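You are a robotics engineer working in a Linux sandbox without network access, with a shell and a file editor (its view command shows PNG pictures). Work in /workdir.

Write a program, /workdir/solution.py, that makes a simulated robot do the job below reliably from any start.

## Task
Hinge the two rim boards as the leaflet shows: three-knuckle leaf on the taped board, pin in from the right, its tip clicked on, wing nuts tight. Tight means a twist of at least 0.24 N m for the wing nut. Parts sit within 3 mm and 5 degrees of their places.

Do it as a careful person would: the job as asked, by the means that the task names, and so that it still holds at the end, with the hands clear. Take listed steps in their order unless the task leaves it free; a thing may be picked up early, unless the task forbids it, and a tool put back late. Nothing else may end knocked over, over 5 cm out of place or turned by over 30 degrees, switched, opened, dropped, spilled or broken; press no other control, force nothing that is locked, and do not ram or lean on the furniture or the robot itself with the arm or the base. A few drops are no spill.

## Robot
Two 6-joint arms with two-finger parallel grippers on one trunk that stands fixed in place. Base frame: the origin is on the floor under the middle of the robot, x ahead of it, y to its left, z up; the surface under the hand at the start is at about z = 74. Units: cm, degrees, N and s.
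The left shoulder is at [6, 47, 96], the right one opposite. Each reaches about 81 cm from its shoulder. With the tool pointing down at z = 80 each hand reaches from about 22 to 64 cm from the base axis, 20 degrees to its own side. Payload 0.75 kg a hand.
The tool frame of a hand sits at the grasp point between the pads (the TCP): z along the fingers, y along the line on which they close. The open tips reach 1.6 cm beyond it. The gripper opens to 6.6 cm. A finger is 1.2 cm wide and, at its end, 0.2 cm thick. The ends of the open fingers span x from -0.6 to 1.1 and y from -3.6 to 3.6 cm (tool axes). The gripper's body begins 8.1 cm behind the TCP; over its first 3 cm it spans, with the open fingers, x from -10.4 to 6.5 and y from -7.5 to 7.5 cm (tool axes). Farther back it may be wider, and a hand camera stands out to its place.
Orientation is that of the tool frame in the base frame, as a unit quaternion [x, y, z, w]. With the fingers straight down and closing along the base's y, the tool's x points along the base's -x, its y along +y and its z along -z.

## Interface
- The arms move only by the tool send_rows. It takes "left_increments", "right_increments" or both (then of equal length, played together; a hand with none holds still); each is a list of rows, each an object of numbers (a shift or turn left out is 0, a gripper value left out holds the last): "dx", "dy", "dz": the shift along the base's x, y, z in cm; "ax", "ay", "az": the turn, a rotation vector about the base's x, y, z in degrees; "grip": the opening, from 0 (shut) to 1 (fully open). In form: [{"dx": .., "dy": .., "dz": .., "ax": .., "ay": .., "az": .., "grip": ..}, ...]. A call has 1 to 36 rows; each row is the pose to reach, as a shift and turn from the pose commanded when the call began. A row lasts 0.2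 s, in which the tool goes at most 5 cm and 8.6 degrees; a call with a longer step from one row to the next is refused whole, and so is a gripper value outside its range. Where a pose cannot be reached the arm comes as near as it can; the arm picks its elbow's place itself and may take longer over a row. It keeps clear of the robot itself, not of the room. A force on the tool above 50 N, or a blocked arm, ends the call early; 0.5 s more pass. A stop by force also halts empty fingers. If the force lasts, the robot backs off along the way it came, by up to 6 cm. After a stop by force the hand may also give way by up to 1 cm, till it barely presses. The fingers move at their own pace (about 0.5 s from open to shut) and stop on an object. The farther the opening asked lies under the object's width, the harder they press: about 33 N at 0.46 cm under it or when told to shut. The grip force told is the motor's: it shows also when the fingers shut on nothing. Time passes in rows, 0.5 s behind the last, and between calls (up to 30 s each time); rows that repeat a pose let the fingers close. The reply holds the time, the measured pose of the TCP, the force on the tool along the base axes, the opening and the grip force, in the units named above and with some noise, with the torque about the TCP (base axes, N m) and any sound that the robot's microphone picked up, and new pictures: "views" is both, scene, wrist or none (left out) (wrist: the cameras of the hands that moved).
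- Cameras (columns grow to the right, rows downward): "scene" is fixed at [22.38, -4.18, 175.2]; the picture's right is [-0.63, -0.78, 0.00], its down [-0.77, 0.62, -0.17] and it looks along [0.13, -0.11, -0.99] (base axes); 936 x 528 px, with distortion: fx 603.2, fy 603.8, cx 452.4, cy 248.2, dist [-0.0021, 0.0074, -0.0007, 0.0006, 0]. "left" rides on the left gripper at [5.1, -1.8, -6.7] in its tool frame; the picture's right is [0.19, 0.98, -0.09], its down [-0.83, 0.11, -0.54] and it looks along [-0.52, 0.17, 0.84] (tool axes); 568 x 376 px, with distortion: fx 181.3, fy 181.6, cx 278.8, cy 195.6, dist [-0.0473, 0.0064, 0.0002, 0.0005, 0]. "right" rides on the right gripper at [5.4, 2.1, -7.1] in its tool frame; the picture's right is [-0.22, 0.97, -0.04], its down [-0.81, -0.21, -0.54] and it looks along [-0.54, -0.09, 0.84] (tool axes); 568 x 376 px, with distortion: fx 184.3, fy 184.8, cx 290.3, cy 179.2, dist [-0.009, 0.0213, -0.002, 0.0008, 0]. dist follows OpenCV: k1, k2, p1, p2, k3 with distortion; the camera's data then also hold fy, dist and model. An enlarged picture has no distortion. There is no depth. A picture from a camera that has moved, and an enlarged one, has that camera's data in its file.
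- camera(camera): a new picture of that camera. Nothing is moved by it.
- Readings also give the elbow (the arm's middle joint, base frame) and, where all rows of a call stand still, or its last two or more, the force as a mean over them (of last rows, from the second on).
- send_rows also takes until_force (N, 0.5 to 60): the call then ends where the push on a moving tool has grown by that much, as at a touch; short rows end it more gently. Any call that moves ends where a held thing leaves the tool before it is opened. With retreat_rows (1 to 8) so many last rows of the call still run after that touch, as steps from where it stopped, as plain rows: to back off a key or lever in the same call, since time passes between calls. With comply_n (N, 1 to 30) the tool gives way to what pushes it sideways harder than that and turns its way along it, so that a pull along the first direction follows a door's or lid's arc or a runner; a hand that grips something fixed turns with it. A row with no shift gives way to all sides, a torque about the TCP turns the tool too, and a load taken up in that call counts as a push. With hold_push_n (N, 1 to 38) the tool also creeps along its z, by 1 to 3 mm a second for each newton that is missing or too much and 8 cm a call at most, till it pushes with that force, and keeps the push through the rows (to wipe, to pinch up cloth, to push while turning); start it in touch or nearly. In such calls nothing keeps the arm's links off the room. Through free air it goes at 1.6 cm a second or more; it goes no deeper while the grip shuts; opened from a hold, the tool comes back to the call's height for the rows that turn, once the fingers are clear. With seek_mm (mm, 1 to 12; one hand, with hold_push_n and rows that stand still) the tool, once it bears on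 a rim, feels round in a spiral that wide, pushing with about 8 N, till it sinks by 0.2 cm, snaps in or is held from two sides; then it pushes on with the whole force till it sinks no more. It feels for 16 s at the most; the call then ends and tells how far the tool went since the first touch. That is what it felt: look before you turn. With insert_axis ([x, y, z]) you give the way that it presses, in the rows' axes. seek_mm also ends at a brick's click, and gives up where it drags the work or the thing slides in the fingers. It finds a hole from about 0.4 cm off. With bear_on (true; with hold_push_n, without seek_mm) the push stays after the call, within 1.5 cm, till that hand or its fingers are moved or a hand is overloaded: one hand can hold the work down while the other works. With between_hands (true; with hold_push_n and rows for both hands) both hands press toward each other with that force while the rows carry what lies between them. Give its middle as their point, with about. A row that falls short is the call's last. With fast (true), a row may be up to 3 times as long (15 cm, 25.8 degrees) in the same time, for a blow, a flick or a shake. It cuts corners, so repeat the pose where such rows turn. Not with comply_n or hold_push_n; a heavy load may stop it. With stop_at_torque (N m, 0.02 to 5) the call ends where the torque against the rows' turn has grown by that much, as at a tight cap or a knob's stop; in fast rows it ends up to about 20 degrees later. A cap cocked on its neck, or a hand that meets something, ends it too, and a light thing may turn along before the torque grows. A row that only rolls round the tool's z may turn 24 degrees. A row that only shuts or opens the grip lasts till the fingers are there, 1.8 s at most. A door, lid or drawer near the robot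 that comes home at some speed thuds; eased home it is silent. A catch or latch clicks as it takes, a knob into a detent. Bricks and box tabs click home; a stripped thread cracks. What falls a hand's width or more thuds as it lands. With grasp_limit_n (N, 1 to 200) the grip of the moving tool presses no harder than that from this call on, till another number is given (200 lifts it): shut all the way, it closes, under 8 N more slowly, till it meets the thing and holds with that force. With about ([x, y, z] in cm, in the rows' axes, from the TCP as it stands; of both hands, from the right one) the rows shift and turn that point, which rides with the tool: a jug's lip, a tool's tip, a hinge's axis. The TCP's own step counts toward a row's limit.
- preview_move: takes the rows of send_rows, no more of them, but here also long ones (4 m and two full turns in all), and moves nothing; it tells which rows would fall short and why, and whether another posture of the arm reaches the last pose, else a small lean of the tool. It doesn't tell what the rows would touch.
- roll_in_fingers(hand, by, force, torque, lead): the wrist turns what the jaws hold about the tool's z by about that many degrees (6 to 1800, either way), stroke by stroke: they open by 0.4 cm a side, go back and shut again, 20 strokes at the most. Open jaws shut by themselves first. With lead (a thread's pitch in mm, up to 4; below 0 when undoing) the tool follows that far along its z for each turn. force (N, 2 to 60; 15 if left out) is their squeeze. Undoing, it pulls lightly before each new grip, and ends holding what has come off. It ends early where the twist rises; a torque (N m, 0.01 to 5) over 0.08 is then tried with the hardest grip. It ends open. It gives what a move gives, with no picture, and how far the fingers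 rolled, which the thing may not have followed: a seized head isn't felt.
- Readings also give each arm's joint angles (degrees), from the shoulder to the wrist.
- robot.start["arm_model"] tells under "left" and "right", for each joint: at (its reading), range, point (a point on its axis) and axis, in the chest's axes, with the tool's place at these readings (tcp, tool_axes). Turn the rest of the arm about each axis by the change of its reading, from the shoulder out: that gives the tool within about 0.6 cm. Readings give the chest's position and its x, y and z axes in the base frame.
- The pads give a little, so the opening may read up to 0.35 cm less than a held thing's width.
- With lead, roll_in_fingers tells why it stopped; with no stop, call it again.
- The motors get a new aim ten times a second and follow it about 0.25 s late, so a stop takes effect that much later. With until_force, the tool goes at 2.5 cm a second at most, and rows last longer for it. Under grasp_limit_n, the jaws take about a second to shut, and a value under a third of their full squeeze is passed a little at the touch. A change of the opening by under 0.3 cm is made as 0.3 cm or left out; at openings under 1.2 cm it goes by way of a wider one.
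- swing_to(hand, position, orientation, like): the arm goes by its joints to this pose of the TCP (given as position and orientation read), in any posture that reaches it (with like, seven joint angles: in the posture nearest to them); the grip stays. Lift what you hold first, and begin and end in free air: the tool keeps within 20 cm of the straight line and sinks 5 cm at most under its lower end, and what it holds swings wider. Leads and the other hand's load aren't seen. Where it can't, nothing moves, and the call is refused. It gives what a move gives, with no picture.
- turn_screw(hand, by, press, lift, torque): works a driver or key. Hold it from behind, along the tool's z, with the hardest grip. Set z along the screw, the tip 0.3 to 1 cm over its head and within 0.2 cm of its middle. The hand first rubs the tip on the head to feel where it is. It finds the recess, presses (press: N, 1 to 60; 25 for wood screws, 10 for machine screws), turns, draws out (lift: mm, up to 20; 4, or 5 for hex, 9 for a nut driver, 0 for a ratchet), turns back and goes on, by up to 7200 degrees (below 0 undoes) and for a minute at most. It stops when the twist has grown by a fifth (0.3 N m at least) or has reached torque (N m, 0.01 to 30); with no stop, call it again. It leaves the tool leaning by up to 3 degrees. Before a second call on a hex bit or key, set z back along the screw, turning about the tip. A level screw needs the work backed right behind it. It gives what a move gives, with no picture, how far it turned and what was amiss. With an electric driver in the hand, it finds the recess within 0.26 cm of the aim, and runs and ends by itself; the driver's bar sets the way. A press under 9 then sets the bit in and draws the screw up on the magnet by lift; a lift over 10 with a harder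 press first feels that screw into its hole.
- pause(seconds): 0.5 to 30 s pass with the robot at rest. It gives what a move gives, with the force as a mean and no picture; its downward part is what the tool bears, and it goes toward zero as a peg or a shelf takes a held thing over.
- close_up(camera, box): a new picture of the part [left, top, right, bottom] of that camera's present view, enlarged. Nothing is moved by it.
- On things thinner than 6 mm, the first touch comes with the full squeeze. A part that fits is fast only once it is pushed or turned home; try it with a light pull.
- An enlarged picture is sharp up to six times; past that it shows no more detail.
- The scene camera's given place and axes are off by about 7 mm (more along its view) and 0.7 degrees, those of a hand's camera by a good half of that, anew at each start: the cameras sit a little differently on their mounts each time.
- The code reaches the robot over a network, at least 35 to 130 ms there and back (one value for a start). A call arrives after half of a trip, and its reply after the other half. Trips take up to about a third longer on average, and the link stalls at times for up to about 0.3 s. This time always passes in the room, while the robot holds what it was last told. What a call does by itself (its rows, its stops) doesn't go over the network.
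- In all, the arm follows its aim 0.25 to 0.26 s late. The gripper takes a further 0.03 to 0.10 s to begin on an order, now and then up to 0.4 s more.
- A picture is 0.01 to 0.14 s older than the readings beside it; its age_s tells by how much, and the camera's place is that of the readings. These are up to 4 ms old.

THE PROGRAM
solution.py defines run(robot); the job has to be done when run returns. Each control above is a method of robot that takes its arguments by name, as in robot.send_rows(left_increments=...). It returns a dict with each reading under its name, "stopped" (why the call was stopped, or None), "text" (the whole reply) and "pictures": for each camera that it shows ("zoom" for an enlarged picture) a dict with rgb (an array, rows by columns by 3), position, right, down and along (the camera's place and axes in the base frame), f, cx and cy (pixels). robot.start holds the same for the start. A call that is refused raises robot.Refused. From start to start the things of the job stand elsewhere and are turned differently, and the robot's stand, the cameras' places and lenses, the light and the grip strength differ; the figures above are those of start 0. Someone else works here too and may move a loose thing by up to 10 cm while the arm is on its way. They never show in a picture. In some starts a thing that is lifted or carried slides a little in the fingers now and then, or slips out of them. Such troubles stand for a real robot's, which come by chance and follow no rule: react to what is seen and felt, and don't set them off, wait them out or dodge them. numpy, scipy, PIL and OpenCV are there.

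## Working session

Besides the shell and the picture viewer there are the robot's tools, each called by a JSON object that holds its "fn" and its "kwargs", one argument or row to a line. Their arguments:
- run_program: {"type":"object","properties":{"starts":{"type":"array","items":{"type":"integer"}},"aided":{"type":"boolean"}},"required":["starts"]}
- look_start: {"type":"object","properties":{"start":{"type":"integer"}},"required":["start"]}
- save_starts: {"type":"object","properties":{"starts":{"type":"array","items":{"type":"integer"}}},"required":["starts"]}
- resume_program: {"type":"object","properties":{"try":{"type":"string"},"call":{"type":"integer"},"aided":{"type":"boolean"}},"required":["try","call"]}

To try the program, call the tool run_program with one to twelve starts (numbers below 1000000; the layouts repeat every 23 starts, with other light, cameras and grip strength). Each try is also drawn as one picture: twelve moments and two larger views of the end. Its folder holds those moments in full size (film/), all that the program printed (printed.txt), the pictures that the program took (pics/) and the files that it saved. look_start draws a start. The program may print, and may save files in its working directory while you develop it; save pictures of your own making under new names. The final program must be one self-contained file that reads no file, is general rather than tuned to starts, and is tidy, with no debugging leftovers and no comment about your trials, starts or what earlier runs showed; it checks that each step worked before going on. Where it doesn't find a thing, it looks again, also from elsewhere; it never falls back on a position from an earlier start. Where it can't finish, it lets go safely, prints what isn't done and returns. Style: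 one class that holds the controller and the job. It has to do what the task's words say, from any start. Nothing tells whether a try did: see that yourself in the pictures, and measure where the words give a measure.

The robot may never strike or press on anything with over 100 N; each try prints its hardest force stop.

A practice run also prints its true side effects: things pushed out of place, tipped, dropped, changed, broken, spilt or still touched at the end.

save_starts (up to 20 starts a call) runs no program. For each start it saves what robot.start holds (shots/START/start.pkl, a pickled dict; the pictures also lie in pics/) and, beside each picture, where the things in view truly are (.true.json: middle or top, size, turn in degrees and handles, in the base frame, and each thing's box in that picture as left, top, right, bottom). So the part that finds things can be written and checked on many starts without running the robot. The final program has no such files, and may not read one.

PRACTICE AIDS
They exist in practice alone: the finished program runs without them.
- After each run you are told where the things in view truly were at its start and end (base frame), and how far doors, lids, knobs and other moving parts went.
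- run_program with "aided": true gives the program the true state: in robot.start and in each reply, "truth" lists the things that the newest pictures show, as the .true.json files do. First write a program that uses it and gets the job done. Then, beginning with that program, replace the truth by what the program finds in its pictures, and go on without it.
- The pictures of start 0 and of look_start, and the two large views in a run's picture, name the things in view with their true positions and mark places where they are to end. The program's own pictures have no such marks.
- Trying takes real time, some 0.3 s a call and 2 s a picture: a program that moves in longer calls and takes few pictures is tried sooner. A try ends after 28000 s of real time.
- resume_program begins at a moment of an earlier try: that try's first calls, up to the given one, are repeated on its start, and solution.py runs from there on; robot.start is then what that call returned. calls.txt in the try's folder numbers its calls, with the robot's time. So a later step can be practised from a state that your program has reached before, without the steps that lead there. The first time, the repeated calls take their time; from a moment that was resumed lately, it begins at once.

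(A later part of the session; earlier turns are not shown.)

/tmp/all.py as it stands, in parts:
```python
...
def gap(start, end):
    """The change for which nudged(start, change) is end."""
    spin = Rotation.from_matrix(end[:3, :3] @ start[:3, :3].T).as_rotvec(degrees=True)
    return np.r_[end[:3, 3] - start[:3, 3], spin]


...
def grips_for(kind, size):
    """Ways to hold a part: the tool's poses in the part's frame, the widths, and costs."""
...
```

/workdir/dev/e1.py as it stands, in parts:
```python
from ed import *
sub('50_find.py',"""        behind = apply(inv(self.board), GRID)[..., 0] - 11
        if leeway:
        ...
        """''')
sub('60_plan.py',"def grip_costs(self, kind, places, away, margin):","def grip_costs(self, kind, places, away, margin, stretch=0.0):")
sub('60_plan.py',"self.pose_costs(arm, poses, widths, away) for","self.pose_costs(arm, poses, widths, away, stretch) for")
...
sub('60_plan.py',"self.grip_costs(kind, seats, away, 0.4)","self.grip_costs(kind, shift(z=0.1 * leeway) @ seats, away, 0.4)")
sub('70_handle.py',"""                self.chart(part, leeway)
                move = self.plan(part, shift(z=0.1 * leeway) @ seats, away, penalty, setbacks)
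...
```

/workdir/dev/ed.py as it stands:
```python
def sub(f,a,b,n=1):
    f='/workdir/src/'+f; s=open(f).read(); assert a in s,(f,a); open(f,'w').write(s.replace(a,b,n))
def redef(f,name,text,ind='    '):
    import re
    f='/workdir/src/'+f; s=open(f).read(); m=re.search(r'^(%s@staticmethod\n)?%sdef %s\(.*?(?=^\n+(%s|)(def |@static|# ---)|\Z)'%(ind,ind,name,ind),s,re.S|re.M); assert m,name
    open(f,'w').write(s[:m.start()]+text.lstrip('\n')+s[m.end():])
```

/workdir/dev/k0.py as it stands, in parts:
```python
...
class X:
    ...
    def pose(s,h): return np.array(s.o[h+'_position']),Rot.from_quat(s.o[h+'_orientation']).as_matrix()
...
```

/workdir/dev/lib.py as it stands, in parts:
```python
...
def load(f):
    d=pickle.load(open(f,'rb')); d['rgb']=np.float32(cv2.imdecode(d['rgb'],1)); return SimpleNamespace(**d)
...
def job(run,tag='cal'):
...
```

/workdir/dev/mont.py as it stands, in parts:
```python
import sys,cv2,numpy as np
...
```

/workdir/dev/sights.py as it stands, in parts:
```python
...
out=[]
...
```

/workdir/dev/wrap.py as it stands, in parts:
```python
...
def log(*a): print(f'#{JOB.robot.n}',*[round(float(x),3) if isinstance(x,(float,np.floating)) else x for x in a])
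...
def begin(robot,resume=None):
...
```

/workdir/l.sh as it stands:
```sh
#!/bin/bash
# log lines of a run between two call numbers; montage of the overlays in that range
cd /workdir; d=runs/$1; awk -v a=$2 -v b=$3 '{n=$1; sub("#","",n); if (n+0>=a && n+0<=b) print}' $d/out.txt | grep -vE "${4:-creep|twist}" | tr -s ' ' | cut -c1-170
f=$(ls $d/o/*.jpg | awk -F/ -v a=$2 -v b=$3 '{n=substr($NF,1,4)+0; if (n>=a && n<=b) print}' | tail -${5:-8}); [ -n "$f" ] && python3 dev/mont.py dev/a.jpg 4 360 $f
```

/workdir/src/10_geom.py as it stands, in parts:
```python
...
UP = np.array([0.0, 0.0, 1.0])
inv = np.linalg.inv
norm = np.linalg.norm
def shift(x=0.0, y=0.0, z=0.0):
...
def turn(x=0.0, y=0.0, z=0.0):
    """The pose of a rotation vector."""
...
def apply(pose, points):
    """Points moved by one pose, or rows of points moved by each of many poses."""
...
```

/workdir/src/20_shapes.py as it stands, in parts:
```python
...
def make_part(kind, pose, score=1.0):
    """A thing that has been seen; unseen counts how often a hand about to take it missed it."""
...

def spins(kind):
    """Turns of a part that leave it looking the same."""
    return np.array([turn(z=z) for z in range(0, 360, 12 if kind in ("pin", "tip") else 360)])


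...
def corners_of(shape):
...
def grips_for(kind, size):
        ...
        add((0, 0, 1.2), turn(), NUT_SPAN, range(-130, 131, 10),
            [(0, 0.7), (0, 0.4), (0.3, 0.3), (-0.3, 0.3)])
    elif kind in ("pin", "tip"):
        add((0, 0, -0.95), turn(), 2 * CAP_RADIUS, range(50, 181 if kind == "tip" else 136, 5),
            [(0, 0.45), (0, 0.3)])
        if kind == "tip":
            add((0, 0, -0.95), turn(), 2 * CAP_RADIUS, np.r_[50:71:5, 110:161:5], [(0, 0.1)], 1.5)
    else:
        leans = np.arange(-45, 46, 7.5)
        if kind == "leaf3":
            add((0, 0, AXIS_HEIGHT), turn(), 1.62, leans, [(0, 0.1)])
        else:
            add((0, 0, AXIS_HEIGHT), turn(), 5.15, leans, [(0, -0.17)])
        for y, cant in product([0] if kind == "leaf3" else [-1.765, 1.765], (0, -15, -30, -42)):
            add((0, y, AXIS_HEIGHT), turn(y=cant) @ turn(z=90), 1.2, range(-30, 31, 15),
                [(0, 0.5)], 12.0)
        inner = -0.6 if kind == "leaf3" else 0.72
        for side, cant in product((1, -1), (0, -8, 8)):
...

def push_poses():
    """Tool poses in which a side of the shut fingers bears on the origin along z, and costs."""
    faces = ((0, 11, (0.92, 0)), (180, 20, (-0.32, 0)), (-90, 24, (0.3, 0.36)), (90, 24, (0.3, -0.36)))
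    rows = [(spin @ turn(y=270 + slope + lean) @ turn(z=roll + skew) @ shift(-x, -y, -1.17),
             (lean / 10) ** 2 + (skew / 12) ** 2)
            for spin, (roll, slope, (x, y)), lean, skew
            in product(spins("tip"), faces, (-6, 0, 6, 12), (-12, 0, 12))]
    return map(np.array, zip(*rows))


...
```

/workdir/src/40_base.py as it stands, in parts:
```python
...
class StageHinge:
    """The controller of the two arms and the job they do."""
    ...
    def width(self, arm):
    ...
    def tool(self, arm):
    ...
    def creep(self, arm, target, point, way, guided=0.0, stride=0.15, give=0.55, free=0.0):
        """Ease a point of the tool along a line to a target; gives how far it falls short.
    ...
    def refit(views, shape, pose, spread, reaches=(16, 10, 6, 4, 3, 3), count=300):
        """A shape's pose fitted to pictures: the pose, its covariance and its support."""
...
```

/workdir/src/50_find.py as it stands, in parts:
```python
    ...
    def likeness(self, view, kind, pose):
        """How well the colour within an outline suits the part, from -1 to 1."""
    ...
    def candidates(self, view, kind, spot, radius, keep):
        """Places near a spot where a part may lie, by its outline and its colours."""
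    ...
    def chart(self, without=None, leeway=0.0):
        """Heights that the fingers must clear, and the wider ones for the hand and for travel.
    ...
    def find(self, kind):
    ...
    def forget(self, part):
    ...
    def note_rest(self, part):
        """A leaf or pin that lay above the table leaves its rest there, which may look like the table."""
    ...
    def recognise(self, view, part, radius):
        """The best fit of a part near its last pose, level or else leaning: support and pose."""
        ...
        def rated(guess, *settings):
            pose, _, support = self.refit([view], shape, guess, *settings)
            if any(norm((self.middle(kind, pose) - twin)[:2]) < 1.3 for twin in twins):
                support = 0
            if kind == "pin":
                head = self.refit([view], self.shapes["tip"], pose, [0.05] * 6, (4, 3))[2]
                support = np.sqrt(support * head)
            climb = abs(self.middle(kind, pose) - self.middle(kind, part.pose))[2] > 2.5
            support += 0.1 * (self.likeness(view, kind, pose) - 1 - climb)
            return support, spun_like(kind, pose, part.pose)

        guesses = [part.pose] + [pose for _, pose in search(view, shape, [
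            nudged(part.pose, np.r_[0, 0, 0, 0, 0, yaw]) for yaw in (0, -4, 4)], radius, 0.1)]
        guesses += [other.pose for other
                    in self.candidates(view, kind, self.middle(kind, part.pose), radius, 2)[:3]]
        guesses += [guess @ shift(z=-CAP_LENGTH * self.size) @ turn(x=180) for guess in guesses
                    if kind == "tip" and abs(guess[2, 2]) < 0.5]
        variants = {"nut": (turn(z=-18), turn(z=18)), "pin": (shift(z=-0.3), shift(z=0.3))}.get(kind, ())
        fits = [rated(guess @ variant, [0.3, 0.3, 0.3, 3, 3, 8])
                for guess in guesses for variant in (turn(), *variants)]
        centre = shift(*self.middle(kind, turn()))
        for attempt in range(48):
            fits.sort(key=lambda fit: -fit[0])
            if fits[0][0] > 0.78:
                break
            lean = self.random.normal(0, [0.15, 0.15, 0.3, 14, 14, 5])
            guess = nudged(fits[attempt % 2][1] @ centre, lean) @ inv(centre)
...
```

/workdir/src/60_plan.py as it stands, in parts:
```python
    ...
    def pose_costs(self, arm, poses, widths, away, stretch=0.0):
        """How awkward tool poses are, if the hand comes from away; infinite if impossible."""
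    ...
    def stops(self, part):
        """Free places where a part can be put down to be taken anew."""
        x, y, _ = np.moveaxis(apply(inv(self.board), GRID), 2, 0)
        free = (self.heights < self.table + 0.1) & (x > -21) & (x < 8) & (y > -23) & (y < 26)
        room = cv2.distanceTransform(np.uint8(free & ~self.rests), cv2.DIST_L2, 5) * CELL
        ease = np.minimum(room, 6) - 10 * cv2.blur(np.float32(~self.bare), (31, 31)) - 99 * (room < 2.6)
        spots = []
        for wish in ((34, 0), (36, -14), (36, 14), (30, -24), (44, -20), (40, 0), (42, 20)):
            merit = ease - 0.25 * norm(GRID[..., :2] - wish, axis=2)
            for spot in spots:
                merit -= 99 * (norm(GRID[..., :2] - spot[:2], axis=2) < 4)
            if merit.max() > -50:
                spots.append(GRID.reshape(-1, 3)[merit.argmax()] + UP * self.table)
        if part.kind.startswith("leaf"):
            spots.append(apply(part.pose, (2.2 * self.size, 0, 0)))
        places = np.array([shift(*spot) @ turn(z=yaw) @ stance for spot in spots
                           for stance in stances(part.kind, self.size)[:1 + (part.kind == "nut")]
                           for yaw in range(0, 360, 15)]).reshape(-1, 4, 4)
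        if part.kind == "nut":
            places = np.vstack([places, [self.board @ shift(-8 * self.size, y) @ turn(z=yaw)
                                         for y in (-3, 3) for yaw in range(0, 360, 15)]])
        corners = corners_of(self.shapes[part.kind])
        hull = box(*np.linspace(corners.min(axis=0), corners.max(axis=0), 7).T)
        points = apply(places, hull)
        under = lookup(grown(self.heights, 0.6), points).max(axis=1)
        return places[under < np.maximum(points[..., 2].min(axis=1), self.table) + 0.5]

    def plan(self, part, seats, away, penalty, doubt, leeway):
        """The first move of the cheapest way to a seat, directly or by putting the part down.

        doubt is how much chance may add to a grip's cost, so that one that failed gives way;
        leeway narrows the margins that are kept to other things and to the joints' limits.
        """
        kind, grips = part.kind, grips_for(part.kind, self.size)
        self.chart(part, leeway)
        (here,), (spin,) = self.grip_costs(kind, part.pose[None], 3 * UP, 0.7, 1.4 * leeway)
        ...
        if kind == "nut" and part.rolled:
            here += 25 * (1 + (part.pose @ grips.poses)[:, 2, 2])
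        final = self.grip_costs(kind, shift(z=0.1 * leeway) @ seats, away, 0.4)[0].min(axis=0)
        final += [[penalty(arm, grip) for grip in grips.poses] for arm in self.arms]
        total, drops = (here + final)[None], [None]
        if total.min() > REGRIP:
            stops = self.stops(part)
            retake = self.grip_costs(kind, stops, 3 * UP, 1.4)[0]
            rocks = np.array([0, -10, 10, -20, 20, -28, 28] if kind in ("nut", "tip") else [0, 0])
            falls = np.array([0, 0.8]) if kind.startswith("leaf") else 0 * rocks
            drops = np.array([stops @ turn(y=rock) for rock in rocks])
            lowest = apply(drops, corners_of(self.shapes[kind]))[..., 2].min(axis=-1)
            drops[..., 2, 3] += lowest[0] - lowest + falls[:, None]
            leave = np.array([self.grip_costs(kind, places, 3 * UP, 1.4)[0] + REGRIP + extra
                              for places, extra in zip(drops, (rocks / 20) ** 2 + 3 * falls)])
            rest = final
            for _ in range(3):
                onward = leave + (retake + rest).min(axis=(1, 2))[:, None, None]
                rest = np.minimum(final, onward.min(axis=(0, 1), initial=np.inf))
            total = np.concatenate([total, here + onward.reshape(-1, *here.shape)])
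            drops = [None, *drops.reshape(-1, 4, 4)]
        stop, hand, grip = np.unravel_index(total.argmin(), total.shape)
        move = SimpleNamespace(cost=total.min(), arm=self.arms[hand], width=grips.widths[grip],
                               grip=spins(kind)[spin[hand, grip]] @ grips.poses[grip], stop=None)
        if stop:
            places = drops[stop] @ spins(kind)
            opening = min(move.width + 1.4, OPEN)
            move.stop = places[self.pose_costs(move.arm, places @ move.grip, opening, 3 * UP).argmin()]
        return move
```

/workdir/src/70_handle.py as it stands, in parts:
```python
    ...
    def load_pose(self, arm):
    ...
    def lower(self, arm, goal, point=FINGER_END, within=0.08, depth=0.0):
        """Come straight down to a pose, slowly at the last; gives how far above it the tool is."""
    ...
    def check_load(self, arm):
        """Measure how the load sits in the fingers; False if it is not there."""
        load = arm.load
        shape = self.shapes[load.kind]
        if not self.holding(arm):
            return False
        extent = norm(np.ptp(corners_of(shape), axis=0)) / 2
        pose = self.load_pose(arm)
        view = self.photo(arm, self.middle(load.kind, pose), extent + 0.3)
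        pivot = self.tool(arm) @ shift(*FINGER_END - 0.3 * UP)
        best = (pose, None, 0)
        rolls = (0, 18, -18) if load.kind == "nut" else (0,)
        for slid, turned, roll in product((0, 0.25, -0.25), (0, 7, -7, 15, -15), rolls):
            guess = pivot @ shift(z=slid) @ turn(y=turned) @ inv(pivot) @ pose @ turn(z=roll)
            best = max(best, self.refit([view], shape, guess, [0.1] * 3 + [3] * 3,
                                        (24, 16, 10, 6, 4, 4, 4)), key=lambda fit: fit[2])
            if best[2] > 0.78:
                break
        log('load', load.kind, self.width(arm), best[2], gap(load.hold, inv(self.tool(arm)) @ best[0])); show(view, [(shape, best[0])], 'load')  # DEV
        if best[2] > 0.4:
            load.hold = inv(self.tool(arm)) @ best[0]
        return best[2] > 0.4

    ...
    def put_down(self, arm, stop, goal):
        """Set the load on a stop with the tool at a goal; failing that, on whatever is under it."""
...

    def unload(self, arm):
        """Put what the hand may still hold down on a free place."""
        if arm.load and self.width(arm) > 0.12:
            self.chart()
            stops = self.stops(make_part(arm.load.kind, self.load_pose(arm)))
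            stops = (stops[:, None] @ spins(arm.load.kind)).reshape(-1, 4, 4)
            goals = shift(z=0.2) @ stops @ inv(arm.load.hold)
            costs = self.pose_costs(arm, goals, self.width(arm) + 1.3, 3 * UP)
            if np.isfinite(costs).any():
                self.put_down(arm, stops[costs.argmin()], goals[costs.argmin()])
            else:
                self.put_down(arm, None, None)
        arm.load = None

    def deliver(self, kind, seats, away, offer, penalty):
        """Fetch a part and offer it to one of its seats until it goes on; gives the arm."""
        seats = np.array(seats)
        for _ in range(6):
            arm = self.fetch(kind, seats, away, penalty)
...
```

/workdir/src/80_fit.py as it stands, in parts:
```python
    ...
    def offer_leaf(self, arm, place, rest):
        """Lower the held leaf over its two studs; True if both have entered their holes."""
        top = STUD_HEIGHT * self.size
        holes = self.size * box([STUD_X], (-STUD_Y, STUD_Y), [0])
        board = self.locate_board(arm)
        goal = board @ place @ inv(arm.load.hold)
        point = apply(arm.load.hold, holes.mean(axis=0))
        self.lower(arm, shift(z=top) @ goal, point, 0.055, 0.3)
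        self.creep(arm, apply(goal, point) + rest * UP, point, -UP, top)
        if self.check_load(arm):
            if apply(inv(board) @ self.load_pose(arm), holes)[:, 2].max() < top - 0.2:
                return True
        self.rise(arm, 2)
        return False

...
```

```bash
cd /workdir && cat dev/ed.py dev/lib.py mk.sh part.sh; cat dev/dev*.py 2>/dev/null | head -80; cat src/55_locate.py
```

```text
def sub(f,a,b,n=1):
    f='/workdir/src/'+f; s=open(f).read(); assert a in s,(f,a); open(f,'w').write(s.replace(a,b,n))
def redef(f,name,text,ind='    '):
    import re
    f='/workdir/src/'+f; s=open(f).read(); m=re.search(r'^(%s@staticmethod\n)?%sdef %s\(.*?(?=^\n+(%s|)(def |@static|# ---)|\Z)'%(ind,ind,name,ind),s,re.S|re.M); assert m,name
    open(f,'w').write(s[:m.start()]+text.lstrip('\n')+s[m.end():])
import glob,pickle,sys,time
open('/tmp/all.py','w').write(''.join(open(_f).read() for _f in sorted(glob.glob('/workdir/src/*.py')))); exec(compile(open('/tmp/all.py').read(),'/tmp/all.py','exec'))
from mont import mont
np.set_printoptions(precision=2,suppress=True,linewidth=200)
def draw(view,items,gain=1.3,n=500):
    im=np.clip(view.rgb[:,:,::-1]*gain,0,255).astype('u1').copy()
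    for sh,T in items:
        p,_=outline(view,sh,T,n)
        for u in project(view,apply(T,p)): im[int(round(u[1])),int(round(u[0]))]=(0,255,0)
    return im
def zooms(run): 
    L=pickle.load(open(f'/workdir/runs/{run}/log.pkl','rb')); return L[0],[o for o in L if 'zoom' in o.get('pictures',{})]
def scale(s): return np.diag([s,s,s,1.])
def reading(o,h):
    T=np.eye(4); T[:3,3]=o[h+'_position']; T[:3,:3]=Rotation.from_quat(o[h+'_orientation']).as_matrix(); return T
def fit_shape(bodies,th0,sth,items,spread,reaches):
    """bodies(th)->(list of vertex arrays, marks); items (view, place(x), idx, count)"""
    n=len(th0); sp=np.r_[sth,spread]; x=np.zeros(len(sp))
    for reach in reaches:
        th=th0+x[:n]*sth; b,m=bodies(th); sh=make_shape(1,b,m); allv=lambda t:np.vstack(sum(map(list,bodies(t)),[]))
        Vx=allv(th); dV=np.array([(allv(th+1e-3*sth*e)-Vx)/1e-3 for e in np.eye(n)])
        E=[];k=0
        for bb in b:
            s=ConvexHull(bb).simplices+k; E+=[s[:,:2],s[:,1:],s[:,::2]]; k+=len(bb)
        for mm in m: E.append(np.c_[np.arange(len(mm)-1),np.arange(1,len(mm))]+k); k+=len(mm)
        E=np.unique(np.sort(np.vstack(E)),axis=0); A=Vx[E[:,0]]; D=Vx[E[:,1]]-A
        Js,Os,Ss=[],[],[]
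        for v,place,idx,count in items:
            xs=x[n:]*spread; T=place(xs); P,N=outline(v,sh,T,count)
            if len(P)<3: continue
            t=np.clip(((P[:,None]-A)*D).sum(2)/(D*D).sum(1),0,1); e=norm(P[:,None]-A-t[...,None]*D,axis=2).argmin(1); t=t[np.arange(len(P)),e][:,None]
            px=project(v,apply(T,P)); J=np.zeros((len(P),len(x)))
            for j in range(n): J[:,j]=((project(v,apply(T,P+1e-3*(dV[j][E[e,0]]*(1-t)+dV[j][E[e,1]]*t)))-px)*N).sum(1)/1e-3
            for j in idx:
                y=xs.copy(); y[j]+=1e-3*spread[j]; J[:,n+j]=((project(v,apply(place(y),P))-px)*N).sum(1)/1e-3
            o,s=edges_across(v,px,N,int(reach)+3); Js.append(J);Os.append(o);Ss.append(s)
        J,O,S=map(np.vstack,(Js,Os,Ss)); r=np.arange(len(J)); step=0*x
        for w in reach*np.array([.7,.5,.4,.33]):
            vo=S/(1+((O-(J@step)[:,None])/w)**2)**2; b=vo.argmax(1); W=vo[r,b]/(1+.3*reach)**2
            H=J.T@(W[:,None]*J)+np.eye(len(x)); step=np.linalg.solve(H,J.T@(W*O[r,b])-x)
        x+=step
    return th0+x[:n]*sth,np.sqrt(np.diag(inv(H)))[:n]*sth,x[n:]*spread

def load(f):
    d=pickle.load(open(f,'rb')); d['rgb']=np.float32(cv2.imdecode(d['rgb'],1)); return SimpleNamespace(**d)
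def truth(start):
    T={};N={'three':'leaf3','two-k':'leaf2','ball-':'pin','pin t':'tip','wing ':'nut'}
    for l in open('/workdir/dev/all.txt').read().split('-- ')[1+start%23].split('\n')[1:]:
        l=l.strip()
        if l[:5] in N: T.setdefault(N[l[:5]],[]).append(np.array(l.split('|')[0].split()[-3:],float))
    return T
def job(run,tag='cal'):
    n,d=pickle.load(open(f'/workdir/runs/{run}/ck_{tag}.pkl','rb')); j=StageHinge.__new__(StageHinge); vars(j).update(d); j.resize(j.size); j.random=np.random.default_rng(0); return j
def log(*a): print(*a)
def show(*a): pass
#!/bin/bash
# development build: sources + wrapper + experiment read from stdin
cd /workdir; cat src/*.py dev/wrap.py - > solution.py; python3 -m py_compile solution.py
#!/bin/bash
# resume build limited to the first N agenda steps
cd /workdir; ./go.sh $1 $2; sed -i "s/^def run(robot): go(robot,\(.*\))$/def run(robot):\n    _a=StageHinge.agenda; StageHinge.agenda=lambda s:_a(s)[:$3]; go(robot,\1)/" solution.py

    # ------------------------------------------------------------ looking at the hinge

    def locate(self, arm, part, spots, spread, guesses=None):
        """Refit the boards or a part on them to pictures round (spot, radius) pairs."""
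        shape = self.shapes[part.kind]
        others = [(other.kind, other.pose) for other in self.fitted if other.pose is not part.pose]
        others += [(hand.load.kind, self.load_pose(hand)) for hand in self.arms if hand.load]
        extent = norm(np.ptp(corners_of(shape), axis=0))
        shots = [(self.photo(arm, spot, radius), int(150 * max(extent / radius, 1.5)))
                 for spot, radius in spots]
        for view, _ in shots:
            view.blockers += [(self.shapes[kind], inv(view.pose) @ pose, 0.04) for kind, pose in others]
        fits = []
        for guess in guesses or [part.pose]:
            items = [(view, shape, lambda x, back=inv(view.pose): back @ nudged(guess, x), count)
                     for view, count in shots]
            change, _, support = fit_edges(items, spread, (16, 10, 6, 4, 4, 4))
            fits.append((nudged(guess, change), support.max()))
        pose, support = max(fits, key=lambda fit: fit[1]); log('locate', part.kind, gap(part.pose, pose), support); [show(i[0], [(shape, pose)], 'loc') for i in items]  # DEV
        return max(fits, key=lambda fit: fit[1])

    def locate_board(self, arm, *spots, spread=(0.15, 0.15, 0.1, 0.3, 0.3, 0.5)):
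        board = make_part("board", self.board)
        return self.locate(arm, board, [(self.board[:3, 3], 13), *spots], spread)[0]

    def axis_end(self, leaf, side):
        """The left (1) or right (-1) end of a leaf's hinge axis, z pointing into the knuckles."""
        return leaf @ shift(0, side * HINGE_END * self.size, AXIS_HEIGHT * self.size) @ turn(x=90 * side)

    def sight_hinge(self, arm, side):
        leaf = self.fitted[0]
        spots = [(self.middle("leaf3", leaf.pose), 6), (self.axis_end(leaf.pose, side)[:3, 3], 2.5)]
        end = self.axis_end(self.locate(arm, leaf, spots, (0.15, 0.15, 0.1, 0.3, 0.3, 1))[0], side)
        end[:3, :3] = self.axis_end(self.board, side)[:3, :3]
        return end

    def cap_seat(self, part):
        return self.axis_end(self.fitted[0].pose, 1 if part.kind == "tip" else -1)

    def standoff(self, part):
        """How far the pin's head or its tip stands out from the knuckles."""
        return -(inv(self.cap_seat(part)) @ part.pose)[2, 3]

    def locate_cap(self, arm, part):
        """Find the pin's head or its tip on the hinge's axis; False if it is not seen."""
        end, last = self.cap_seat(part), self.standoff(part)
        guesses = [end @ shift(z=-out) for out in np.arange(max(0, last - 1.6), abs(last) + 2.1, 0.2)]
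        pose, support = self.locate(
            arm, make_part("tip", part.pose), [(apply(end, (0, 0, -1.3 - last)), 3)],
            (0.15, 0.2, 0.08, 2, 2, 3), guesses)
        seen = support > 0.55 and norm((inv(end) @ pose)[:2, 3]) < 0.5
        if seen:
            part.pose = pose
        return seen

    def watch_pin(self, arm, end):
        """Bring the other hand's camera beside the held pin, whose own hand sees little of its point.

        Gives the correction that makes this camera agree about the end of the hinge, or None.
        """
        helper, spot = self.other(arm), apply(end, (0, 0, -3))
        poses, costs, rays = self.viewpoints(helper, spot + UP, (13, 18, 25))
        centres, radii = arm_balls(arm.shoulder, self.joints(arm))
        hand = apply(poses, np.vstack(hand_points(OPEN)))
        costs[(norm(hand[:, :, None] - centres, axis=3) - radii).min(axis=(1, 2)) < 5] = np.inf
        lengths = norm(rays, axis=1)
        costs += (6 * rays[:, 2] + 3 * np.abs(rays @ end[:3, 2])) / lengths + lengths / 12
        costs += 2 * self.shaded(arm, self.joints(arm), spot + rays, spot)
        costs += self.random.uniform(0, 0.3, len(costs))
        if np.isinf(costs.min()) or not self.travel(helper, poses[costs.argmin()], grip=OPEN):
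            return None
        board = self.locate_board(helper, (self.board[:3, 3], 6), spread=[0.3] * 3 + [1] * 3)
        return shift(*(end - self.axis_end(self.fitted[0].pose, -1))[:3, 3]) @ self.board @ inv(board)

    def check_pin(self, arm, correction):
        """Measure how the held pin points, with the cameras of both hands."""
        pose, shape = self.load_pose(arm), self.shapes["pin"]
        spot = apply(pose, (0, 0, PIN_LENGTH * self.size - 1))
        views = [self.photo(arm, self.middle("pin", pose), 6.5), self.photo(arm, spot, 3.5),
                 self.photo(self.other(arm), spot, 3.5)]
        views[2].pose = correction @ views[2].pose
        guesses = [nudged(pose, np.r_[0, 0, 0, dip * self.tool(arm)[:3, 1]]) for dip in range(-9, 10)]
        seen, _, support = max((self.refit(views, shape, guess, [0.05] * 3 + [2] * 3) for guess in guesses),
                               key=lambda fit: fit[2])
        log('pin check', support, gap(self.board, correction @ self.board), gap(pose, seen)); [show(v, [(shape, seen)], 'pin') for v in views]  # DEV
        if support > 0.5:
            arm.load.hold = inv(self.tool(arm)) @ seen

    def locate_nut(self, arm, nut):
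        """Find how a nut on its stud is turned; gives its height over the boards, if it is there."""
        guesses = [nut.pose @ turn(z=yaw) for yaw in range(0, 180, 15)]
        pose, support = self.locate(arm, nut, [(self.middle("nut", nut.pose), 2.6)],
                                    (0.15, 0.15, 0.2, 2, 2, 10), guesses)
        if support < 0.4 or norm((pose - nut.pose)[:2, 3]) > 0.5 or angle(pose[:3, 2], UP) > 10:
            return None
        nut.pose = shift(*pose[:2, 3], nut.pose[2, 3]) @ turn(z=heading(pose[:, 0]))
        return pose[2, 3] - self.board[2, 3]
```

```bash
cd /workdir && cat > /tmp/e.py <<'E'
import sys; sys.path.insert(0,'/workdir/dev')
from ed import *
sub('20_shapes.py','''def spins(kind):''','''def overturn(size):
    """What takes a lying leaf on to its other face, in the same place."""
    return shift(0.175 * size, 0, 1.445 * size) @ turn(y=13.8) @ turn(x=180)


def spins(kind):''')
sub('20_shapes.py','''        leans = np.arange(-45, 46, 7.5)
''','''        leans = np.r_[-45:46:7.5, -165:-104:7.5]
''')
sub('50_find.py','''        variants = {"nut": (turn(z=-18), turn(z=18)), "pin": (shift(z=-0.3), shift(z=0.3))}.get(kind, ())
''','''        variants = {"nut": (turn(z=-18), turn(z=18)), "pin": (shift(z=-0.3), shift(z=0.3)),
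                    "tip": ()}.get(kind, [overturn(self.size)])
''')
sub('50_find.py','''            support += 0.1 * (self.likeness(view, kind, pose) - 1 - climb)
''','''            support += 0.1 * (self.likeness(view, kind, pose) - 1 - climb - overturned(kind, pose) / 2)
''')
sub('20_shapes.py','''def spins(kind):''','''def overturned(kind, pose):
    return kind.startswith("leaf") and pose[2, 2] < 0


def spins(kind):''')
sub('60_plan.py','''        if part.kind == "nut":
            places = np.vstack([places, [self.board''','''        if overturned(part.kind, part.pose):
            places = np.vstack([places, places @ overturn(self.size)])
        if part.kind == "nut":
            places = np.vstack([places, [self.board''')
sub('60_plan.py','''    def plan(self''','''    def rocked(self, kind, stops, rocks):
        """For each angle, the stops tipped by it: let go there, the part falls into place."""
        edge = shift(4.95 * self.size * kind.startswith("leaf"))
        corners = corners_of(self.shapes[kind])
        drops = np.array([stops @ edge @ turn(y=rock) @ inv(edge) for rock in rocks])
        drops[..., 2, 3] += apply(stops, corners)[..., 2].min(-1) - apply(drops, corners)[..., 2].min(-1)
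        return drops

    def plan(self''')
sub('60_plan.py','''            rocks = np.array([0, -10, 10, -20, 20, -28, 28] if kind in ("nut", "tip") else [0, 0])
            falls = np.array([0, 0.8]) if kind.startswith("leaf") else 0 * rocks
            drops = np.array([stops @ turn(y=rock) for rock in rocks])
            lowest = apply(drops, corners_of(self.shapes[kind]))[..., 2].min(axis=-1)
            drops[..., 2, 3] += lowest[0] - lowest + falls[:, None]
''','''            rocks, falls = np.transpose(releases(kind, part.pose))
            drops = self.rocked(kind, stops, rocks)
            drops[..., 2, 3] += falls[:, None]
''')
sub('20_shapes.py','''def push_poses():''','''def releases(kind, pose):
    """Ways to let go of a part that lay in this pose: tipped by an angle, and from a height."""
    if kind in ("nut", "tip"):
        return [(rock, 0) for rock in (0, -10, 10, -20, 20, -28, 28)]
    if overturned(kind, pose):
        return [(rock, 0) for rock in (0, 45, 55, 65)]
    return [(0, 0)] if kind == "pin" else [(0, 0), (0, 0.8)]


def push_poses():''')
sub('70_handle.py','''        for slid, turned, roll in product((0, 0.25, -0.25), (0, 7, -7, 15, -15), rolls):
''','''        slips = list(product((0, 0.25, -0.25), (0, 7, -7, 15, -15), rolls))
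        if load.kind not in ("nut", "tip"):
            slips += [(0, sign * swung, 0) for swung in range(22, 180, 7) for sign in (1, -1)]
        for slid, turned, roll in slips:
''')
sub('70_handle.py','''        if best[2] > 0.4:
            load.hold = inv(self.tool(arm)) @ best[0]
        return best[2] > 0.4''','''        if best[2] > 0.5:
            load.hold = inv(self.tool(arm)) @ best[0]
        return best[2] > 0.5''')
redef('70_handle.py','unload','''
    def unload(self, arm):
        """Put what the hand may still hold down on a free place, as level as can be."""
        if arm.load and self.width(arm) > 0.12:
            kind, rocks = arm.load.kind, np.arange(-60, 61, 15)
            self.chart()
            drops = self.rocked(kind, self.stops(make_part(kind, self.load_pose(arm))), rocks)
            drops = drops[:, :, None] @ spins(kind)
            goals = shift(z=0.2) @ drops @ inv(arm.load.hold)
            costs = (self.pose_costs(arm, goals, self.width(arm) + 1.3, 3 * UP)
                     + (rocks[:, None, None] / 10) ** 2)
            if np.isfinite(costs).any():
                best = np.unravel_index(costs.argmin(), costs.shape)
                self.put_down(arm, drops[best], goals[best])
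            else:
                self.put_down(arm, None, None)
        arm.load = None
''')
sub('80_fit.py','''        self.lower(arm, shift(z=top) @ goal, point, 0.055, 0.3)
        self.creep(''','''        for _ in range(3):
            self.lower(arm, shift(z=top) @ goal, point, 0.055, 0.3)
            if norm(apply(self.tool(arm) - goal, point)[:2]) < 0.22:
                break
        self.creep(''')
E
python3 /tmp/e.py; cat src/10_geom.py | sed -n 1,66p; cat dev/wrap.py
```

```text
"""Fit a loose-pin stage hinge to two boards: leaves, pin, tip and four wing nuts.

Lengths are in cm, angles in degrees, poses are 4x4 matrices. The parts are found by
fitting the outlines of their models to the edges in the pictures.
"""
from contextlib import suppress
from itertools import product
from types import SimpleNamespace

import cv2
import numpy as np
from scipy.optimize import least_squares
from scipy.spatial import ConvexHull
from scipy.spatial.transform import Rotation

# ---------------------------------------------------------------- poses

HANDS = ("left", "right")
UP = np.array([0.0, 0.0, 1.0])
inv = np.linalg.inv
norm = np.linalg.norm


def shift(x=0.0, y=0.0, z=0.0):
    pose = np.eye(4)
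    pose[:3, 3] = x, y, z
    return pose


def turn(x=0.0, y=0.0, z=0.0):
    """The pose of a rotation vector."""
    pose = np.eye(4)
    pose[:3, :3] = cv2.Rodrigues(np.radians([float(x), float(y), float(z)]))[0]
    return pose


def nudged(pose, change):
    """The pose shifted by change[:3] and turned about its own origin by change[3:6]."""
    out = turn(*change[3:6]) @ pose
    out[:3, 3] = pose[:3, 3] + change[:3]
    return out


def gap(start, end):
    """The change for which nudged(start, change) is end."""
    spin = Rotation.from_matrix(end[:3, :3] @ start[:3, :3].T).as_rotvec(degrees=True)
    return np.r_[end[:3, 3] - start[:3, 3], spin]


def apply(pose, points):
    """Points moved by one pose, or rows of points moved by each of many poses."""
    offset = pose[:3, 3] if pose.ndim == 2 else pose[..., None, :3, 3]
    return np.asarray(points) @ pose[..., :3, :3].swapaxes(-1, -2) + offset


def heading(vector):
    return np.degrees(np.arctan2(vector[1], vector[0]))


def angle(a, b):
    return np.degrees(np.arctan2(norm(np.cross(a, b)), np.dot(a, b)))


def wrapped(degrees, period=360.0):
    return (degrees + period / 2) % period - period / 2



# ======== development wrapper
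import pickle, sys, time, os, traceback, copy
np.set_printoptions(precision=2,suppress=True,linewidth=200)
class Rec:
    def __init__(s,robot,n=0):
        s._r=robot; s.start=robot.start; s.Refused=robot.Refused; s.n=n; s.calls=[]
    def __getattr__(s,name):
        def f(**kw):
            try: o=getattr(s._r,name)(**kw)
            except s.Refused as e: print('  REFUSED',name,e); raise
            s.n+=1; s.calls.append((s.n,name,kw,{k:v for k,v in o.items() if k!='pictures'}))
            if o.get('truth'): s.truth=o['truth']
            ex=[l for l in o['text'].split('\n') if not l.startswith(('left_','right_','chest','t:','left joints','right joints','taken','stops so far')) and 'times; it has' not in l and 'mean' not in l]
            if ex: print(f'  #{s.n}',ex)
            return o
        return f
def log(*a): print(f'#{JOB.robot.n}',*[round(float(x),3) if isinstance(x,(float,np.floating)) else x for x in a])
_photo=StageHinge.photo
def photo(self,arm,target,radius):
    v=_photo(self,arm,target,radius); v.n=self.robot.n; v.cam=arm.name if arm else 'scene'
    os.makedirs('v',exist_ok=True)
    pickle.dump(dict(vars(v),rgb=cv2.imencode('.jpg',v.rgb.astype('u1'),[1,97,cv2.IMWRITE_JPEG_SAMPLING_FACTOR,cv2.IMWRITE_JPEG_SAMPLING_FACTOR_444])[1],tools=[self.tool(a) for a in self.arms],widths=[self.width(a) for a in self.arms],board=self.board,size=self.size),open(f'v/{v.n:04d}.pkl','wb'))
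    return v
StageHinge.photo=photo
def show(view,items,tag=''):
    im=np.clip(view.rgb[:,:,::-1]*1.25,0,255).astype('u1').copy()
    for sh,T in items:
        T=inv(view.pose)@T; p,_=outline(view,sh,T,500)
        for u in project(view,apply(T,p)): im[int(round(u[1])),int(round(u[0]))]=(0,255,0)
    os.makedirs('o',exist_ok=True); cv2.imwrite(f'o/{view.n:04d}_{tag}.jpg',im)
def checkpoint(tag):
    d={k:v for k,v in vars(JOB).items() if k!='robot'}
    pickle.dump((JOB.robot.n,d),open(f'ck_{tag}.pkl','wb')); log('CHECKPOINT',tag,'t',JOB.state['t'],'real',round(time.time()-T0))
def begin(robot,resume=None):
    global JOB,T0
    T0=time.time(); sys.stdout=open('out.txt','w',buffering=1)
    if resume:
        n,d=pickle.load(open('/workdir/runs/'+resume,'rb')); JOB=StageHinge.__new__(StageHinge); vars(JOB).update(d); JOB.robot=Rec(robot,n); JOB.resize(JOB.size); [vars(p).setdefault("unseen",0) for p in JOB.loose]
    else: JOB=StageHinge(Rec(robot))
    return JOB
def upgrade(j):
    j.table=j.board[2,3]-3.7*j.size; j.loose,j.fitted,j.ghosts=[],[],[]; j.bare=np.zeros(GRID.shape[:2],bool); j.heights=j.ceiling=np.full(GRID.shape[:2],85.0,np.float32)
def tr(name,near):
    c=[t for t in JOB.robot.truth if name in t['name']] if isinstance(JOB.robot.truth,list) else JOB.robot.truth
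    t=min(c,key=lambda t:norm(np.array(t['centre'])-near)) if c else None
    return t and (t['centre'],t['yaw'],t['tilt'],t['foot_top_z'])
def st(a,tag=''):
    j=JOB; T=inv(j.board)@j.tool(a); log(tag,'tool',T[:3,3],'load',apply(T,a.load.hold[:3,3]) if a.load else '','F',np.array(j.state[a.name+'_force']),np.array(j.state[a.name+'_torque']),'w',j.width(a))
_play=StageHinge.play
def play(self,moves,grip=None,**o):
    r=_play(self,moves,grip,**o)
    with open('lags.txt','a') as f:
        for a,_ in moves:
            if a.aim is not None: print(self.robot.n,a.side,*a.aim,*self.joints(a),*self.state[a.name+'_force'],*self.state[a.name+'_torque'],file=f)
    return r
StageHinge.play=play
def go(robot,ck=None):
    j=begin(robot,ck)
    if ck and 'ck_cal' in ck: upgrade(j)
    j.heard=''; j.random=getattr(j,'random',np.random.default_rng(0)); j.done=len(j.fitted)
    for a in j.arms: a.bearing=None
    try:
        if ck and 'ck_cal' in ck: j.align_scene(); j.survey(); checkpoint('s0')
        j.run()
    except Exception: traceback.print_exc(file=sys.stdout)
    log('END',j.done,'t',j.state['t'],'real',round(time.time()-T0))
```

```bash
cd /workdir/dev && cat > t_flip.py <<'E'
from lib import *
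import os
runs=sys.argv[1:]
for run in runs:
    j=job(run,'s0'); out=[]
    for f in sorted(glob.glob(f'/workdir/runs/{run}/o/*_leaf?.jpg')):
        n=os.path.basename(f)[:4]; kind=f[-9:-4]
        v=load(f'/workdir/runs/{run}/v/{n}.pkl')
        h,w=v.rgb.shape[:2]; ray=v.pose[:3,:3]@np.r_[(np.array([w/2,h/2])-v.centre)/v.f,1]
        line=[l for l in open(f'/workdir/runs/{run}/out.txt') if l.startswith(f'#{int(n)} sight')][0]
        hh=min(4,float(line.split(' h ')[1].split()[0]))
        spot=v.pose[:3,3]+ray*(j.table+hh+.7-v.pose[2,3])/ray[2]
        j.loose=[p for p in j.loose if not p.kind.startswith('leaf')]
        c=j.candidates(v,kind,spot,5,3)
        if not c: continue
        s,p=j.recognise(v,c[0],1.5)
        s2=j.refit([v],j.shapes[kind],p@overturn(j.size),[.3,.3,.3,3,3,8])[2]
        out.append(f'{n}:{s:.2f}/{s2:.2f}{"FLIP" if p[2,2]<0 else ""}')
    print(run,*out,flush=True)
E
python3 t_flip.py 060_start206 060_start203 060_start205 060_start220 060_start222 060_start223 058_start200
```

```text
060_start206 0099:0.94/0.72 0102:0.93/0.62 0145:0.91/0.80 0148:0.90/0.49 0282:0.93/0.69FLIP 0284:0.90/0.79FLIP 0286:0.88/0.72FLIP 0289:0.89/0.54FLIP 0314:0.89/0.71FLIP 0317:0.89/0.67FLIP 0399:0.94/0.76 0401:0.94/0.66 0430:0.94/0.81 0433:0.88/0.69
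060_start203 0100:0.96/0.75 0102:0.94/0.65 0129:0.96/0.75 0131:0.94/0.44 0174:0.89/0.67 0177:0.87/0.63
060_start205 0101:0.93/0.76 0104:0.88/0.63 0147:0.95/0.77 0149:0.97/0.60 0174:0.94/0.79 0176:0.85/0.67
060_start220 0100:0.94/0.80 0103:0.92/0.66 0149:0.93/0.77 0151:0.87/0.69
060_start222 0101:0.96/0.75 0104:0.90/0.68 0148:0.81/0.71 0150:0.85/0.64 0206:0.89/0.74 0208:0.87/0.67
060_start223 0100:0.93/0.78 0103:0.91/0.76 0131:0.97/0.72 0134:0.94/0.63 0179:0.95/0.70 0181:0.58/0.43FLIP 0211:0.95/0.77 0214:0.95/0.76 0242:0.94/0.79 0244:0.95/0.72
058_start200 0103:0.95/0.81 0106:0.91/0.72 0131:0.96/0.72 0134:0.95/0.65 0183:0.95/0.64 0185:0.97/0.56 0210:0.95/0.81 0214:0.85/0.70
```

```bash
cd /workdir && sed -n '160,163p;277,282p' runs/060_start206/calls.txt | cut -c1-100; cat >> dev/wrap.py <<'E'
def mid(robot,ck,n,steps,setup=None):
    j=begin(robot,ck); j.robot.n=n; j.state=robot.start; j.heard=''; j.done=len(j.fitted)
    for a in j.arms: a.aim=None; a.parked=False; a.bearing=None
    _a=StageHinge.agenda; StageHinge.agenda=lambda s:_a(s)[:steps]
    try:
        if setup: setup(j)
        j.run()
    except Exception: traceback.print_exc(file=sys.stdout)
    log('END',j.done,'t',j.state['t'],'real',round(time.time()-T0))
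E
./mk.sh <<'E'
def run(robot):
    def setup(j):
        a=j.left; g=grips_for('leaf3',j.size)
        for i in range(len(g.poses)):
            if g.costs[i]==0 and norm(gap(j.tool(a)@inv(g.poses[i]),j.board)[3:])<5: a.load=SimpleNamespace(kind='leaf3',hold=inv(g.poses[i]),width=1.54)
        p=j.find('leaf3'); j.forget(p); j.note_rest(p)
        j.check_load(a); j.unload(a)
    mid(robot,'060_start206/ck_s0.pkl',161,1,setup)
E
```

```text
160 391.4 s send_rows
161 394.2 s send_rows
162 394.3 s close_up
163 394.7 s close_up
277 514.2 s send_rows
278 515.7 s send_rows
279 517.6 s send_rows
280 525.6 s send_rows
281 527.0 s send_rows
282 527.2 s close_up
```

{"fn": "resume_program", "kwargs": {
  "try": "060_start206",
  "call": 161
}}

```text
start 206: the program ran to its end; ended at 704 s after 195 calls; force stops 0; side effects: none; picture: runs/061_start206/film.png
truly, at the start (base frame, cm): three-knuckle stage hinge leaf middle [37.2, 18.5, 76.3], turned 91.0 degrees; two-knuckle stage hinge leaf middle [48.9, 19.6, 76.3], turned 73.0 degrees; ball-head pin middle [31.7, -19.8, 75.2], turned 158.0 degrees; pin tip middle [31.8, 2.9, 74.6], turned 147.0 degrees; wing nut middle [33.1, -7.7, 74.4], turned -141.0 degrees; wing nut middle [39.6, -19.0, 74.4], turned -98.0 degrees; wing nut middle [44.9, -12.4, 74.4], turned -87.0 degrees; wing nut middle [46.4, -17.1, 74.4], turned -97.0 degrees; pin rest middle [31.9, -20.7, 74.7], turned -59.0 degrees; leaf rest middle [43.6, 18.7, 74.6], turned -89.0 degrees; cross screwdriver middle [34.4, 27.8, 75.4], turned 0.0 degrees; cross-head screw middle [36.5, 36.5, 75.8], turned -91.0 degrees; cross-head screw middle [40.3, 36.5, 75.8], turned -91.0 degrees; cross-head screw middle [44.1, 36.5,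 75.8], turned -91.0 degrees
truly, at the end (base frame, cm): three-knuckle stage hinge leaf middle [47.5, -2.1, 78.3], turned -85.0 degrees; two-knuckle stage hinge leaf middle [48.9, 19.6, 76.3], turned 73.0 degrees; ball-head pin middle [31.7, -19.8, 75.2], turned 158.0 degrees; pin tip middle [31.8, 2.9, 74.6], turned 147.0 degrees; wing nut middle [33.1, -7.7, 74.4], turned -141.0 degrees; wing nut middle [39.6, -19.0, 74.4], turned -98.0 degrees; wing nut middle [44.9, -12.4, 74.4], turned -87.0 degrees; wing nut middle [46.1, -17.5, 74.3], turned -92.0 degrees; wedge middle [27.5, 48.5, 74.6], turned 63.0 degrees; cross-head screw middle [36.5, 36.5, 75.8], turned -91.0 degrees; eye hook middle [30.7, 58.6, 76.1], turned -63.0 degrees; cross-head screw middle [40.3, 36.5, 75.8], turned -91.0 degrees; cross-head screw middle [44.1, 36.5, 75.8], turned -91.0 degrees; screw block middle [42.2, 36.5, 74.8], turned -91.0 degrees; cross screwdriver middle [34.4, 27.8, 75.4], turned 0.0 degrees; cross-head screw middle [47.9, 36.4, 75.8], turned -91.0 degrees
```

```bash
cd /workdir && ./l.sh 061_start206 160 400 "creep|twist" 12
```

```text
#162 load leaf3 1.67 0.63 [ 0.29 -0.05 -1.95 -0.2 118.59 -2.97]
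#175 at drop [0.03 0.03 0.22 0.06 0.14 0.21]
#182 sight leaf3 0.896 [-0.3 -0.38 -0.15 1. 0.24 2.11] h 1.538 [-0.25 0.02 -0.97] 1.0
#182 plan leaf3 21.278 left 1.637 1.226 (array([29.31, 6.87, 76.05]), 166, 1)
#184 sight leaf3 0.825 [ 0. -0.01 -0.03 -1.24 0.96 0.53] h 1.504 [-0.22 0.02 -0.98] 1.0
#199 at grip [-0.1 0.06 -0.04 0.32 0.13 0.03]
#202 load leaf3 1.67 0.883 [-0. -0.03 0.02 0.05 -0.35 -0.37]
#210 at drop [-0.06 0. -0.16 0.32 0.53 0.55]
#215 sight leaf3 0.924 [-0. -0.01 -0.73 0.22 0.15 -0.14] h 1.561 [-0.23 -0.01 -0.97] 1.0
#215 plan leaf3 18.89 right 1.637 31.746 (array([ 51.44, -20.57, 78.13]), 65, 70)
#218 sight leaf3 0.841 [ 0.14 0.03 -0.1 -1.8 -0.47 -0.33] h 1.464 [-0.26 -0. -0.97] 1.0
#225 at grip [ 0.08 0.04 0.06 0.09 -0.22 -0.32]
#228 load leaf3 1.67 0.973 [ 0.04 -0.01 0.07 -0.05 0.47 -0.57]
#242 at drop [ 0.4 0.2 0.06 -0.37 0.06 -0.14]
#247 sight leaf3 0.378 [ 0.26 -0.01 -0.06 -0.47 2.5 -2.18] h 4.542 [-0.92 -0.03 0.39] 0.538
#249 sight leaf3 0.886 [ 1.06 -0.41 -4.58 92.26 -25.46 150.44] h 0.02 [-0. 0.01 1. ] 1.0
#251 sight leaf3 0.921 [ -0.07 0.01 1.4 -170.26 52.99 -19.98] h 1.42 [-0.22 0. -0.98] 1.0
#251 plan leaf3 21.094 right 1.637 2.26 (array([ 48.78, -19.59, 75.99]), 166, 1)
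#254 sight leaf3 0.913 [ 0.01 0.05 0.05 -0.54 -1.43 -0.02] h 1.468 [-0.25 0. -0.97] 1.0
#266 at grip [ 0. 0.03 -0.07 -0.26 -0.07 0.16]
#269 load leaf3 1.67 0.892 [ 0.08 0.01 0.06 0.06 1.2 -0.22]
#278 at drop [-0. 0.08 -0.02 0.19 0.85 0.51]
#283 sight leaf3 0.935 [-0.09 0.04 -0.81 -0.31 0.22 0.06] h 1.564 [-0.26 0.01 -0.97] 1.0
#283 plan leaf3 16.168 right 1.637 37.701 (array([ 50.75, -20.09, 78.69]), 55, 72)
#286 sight leaf3 0.923 [-0.01 -0.09 0. 0.08 0.51 -0.04] h 1.564 [-0.26 0.01 -0.96] 1.0
#298 at grip [ 0.05 -0.1 0.01 0.29 -0.12 -0.03]
#301 load leaf3 1.67 0.981 [-0.04 -0.01 0.06 0.75 0.81 -0.89]
#310 at drop [ 0.18 -0.1 0.01 -1.41 -0.64 -0.45]
#316 sight leaf3 0.871 [ 0.37 -1.48 -5.04 54.54 -16.97 -5.76] h 0.065 [0.02 0.01 1. ] 1.0
#316 plan leaf3 1.243 right 1.637 15.892 None
#318 sight leaf3 0.925 [-0.02 -0.12 -0.04 -1.8 0.07 -0.24] h 0.023 [-0.01 -0. 1. ] 1.0
#324 at grip [-0.04 -0.04 0.01 -0.17 -0.01 -0.08]
#327 load leaf3 1.67 0.984 [-0.04 0. 0.04 -0.57 -0.51 -0.45]
#329 load leaf3 1.67 0.964 [-0.01 0. 0.01 -0.01 0.18 0.04]
#330 locate board [-0. 0.06 -0.03 -0.08 -0.01 0.06] 0.952
#350 load leaf3 1.67 0.922 [-0.06 -0.01 0. 0.46 -4.57 -0.27]
#355 locate leaf3 [ 0.02 -0.02 -0.05 0.04 5.55 0.03] 0.923
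#355 CHECKPOINT s1 t 697.7 real 281
#356 END 1 t 703.4 real 284
```

```bash
cd /workdir && python3 dev/mont.py dev/a.jpg 2 640 runs/061_start206/o/0162_load.jpg runs/060_start206/o/0159_load.jpg
```

```text
(no output)
```

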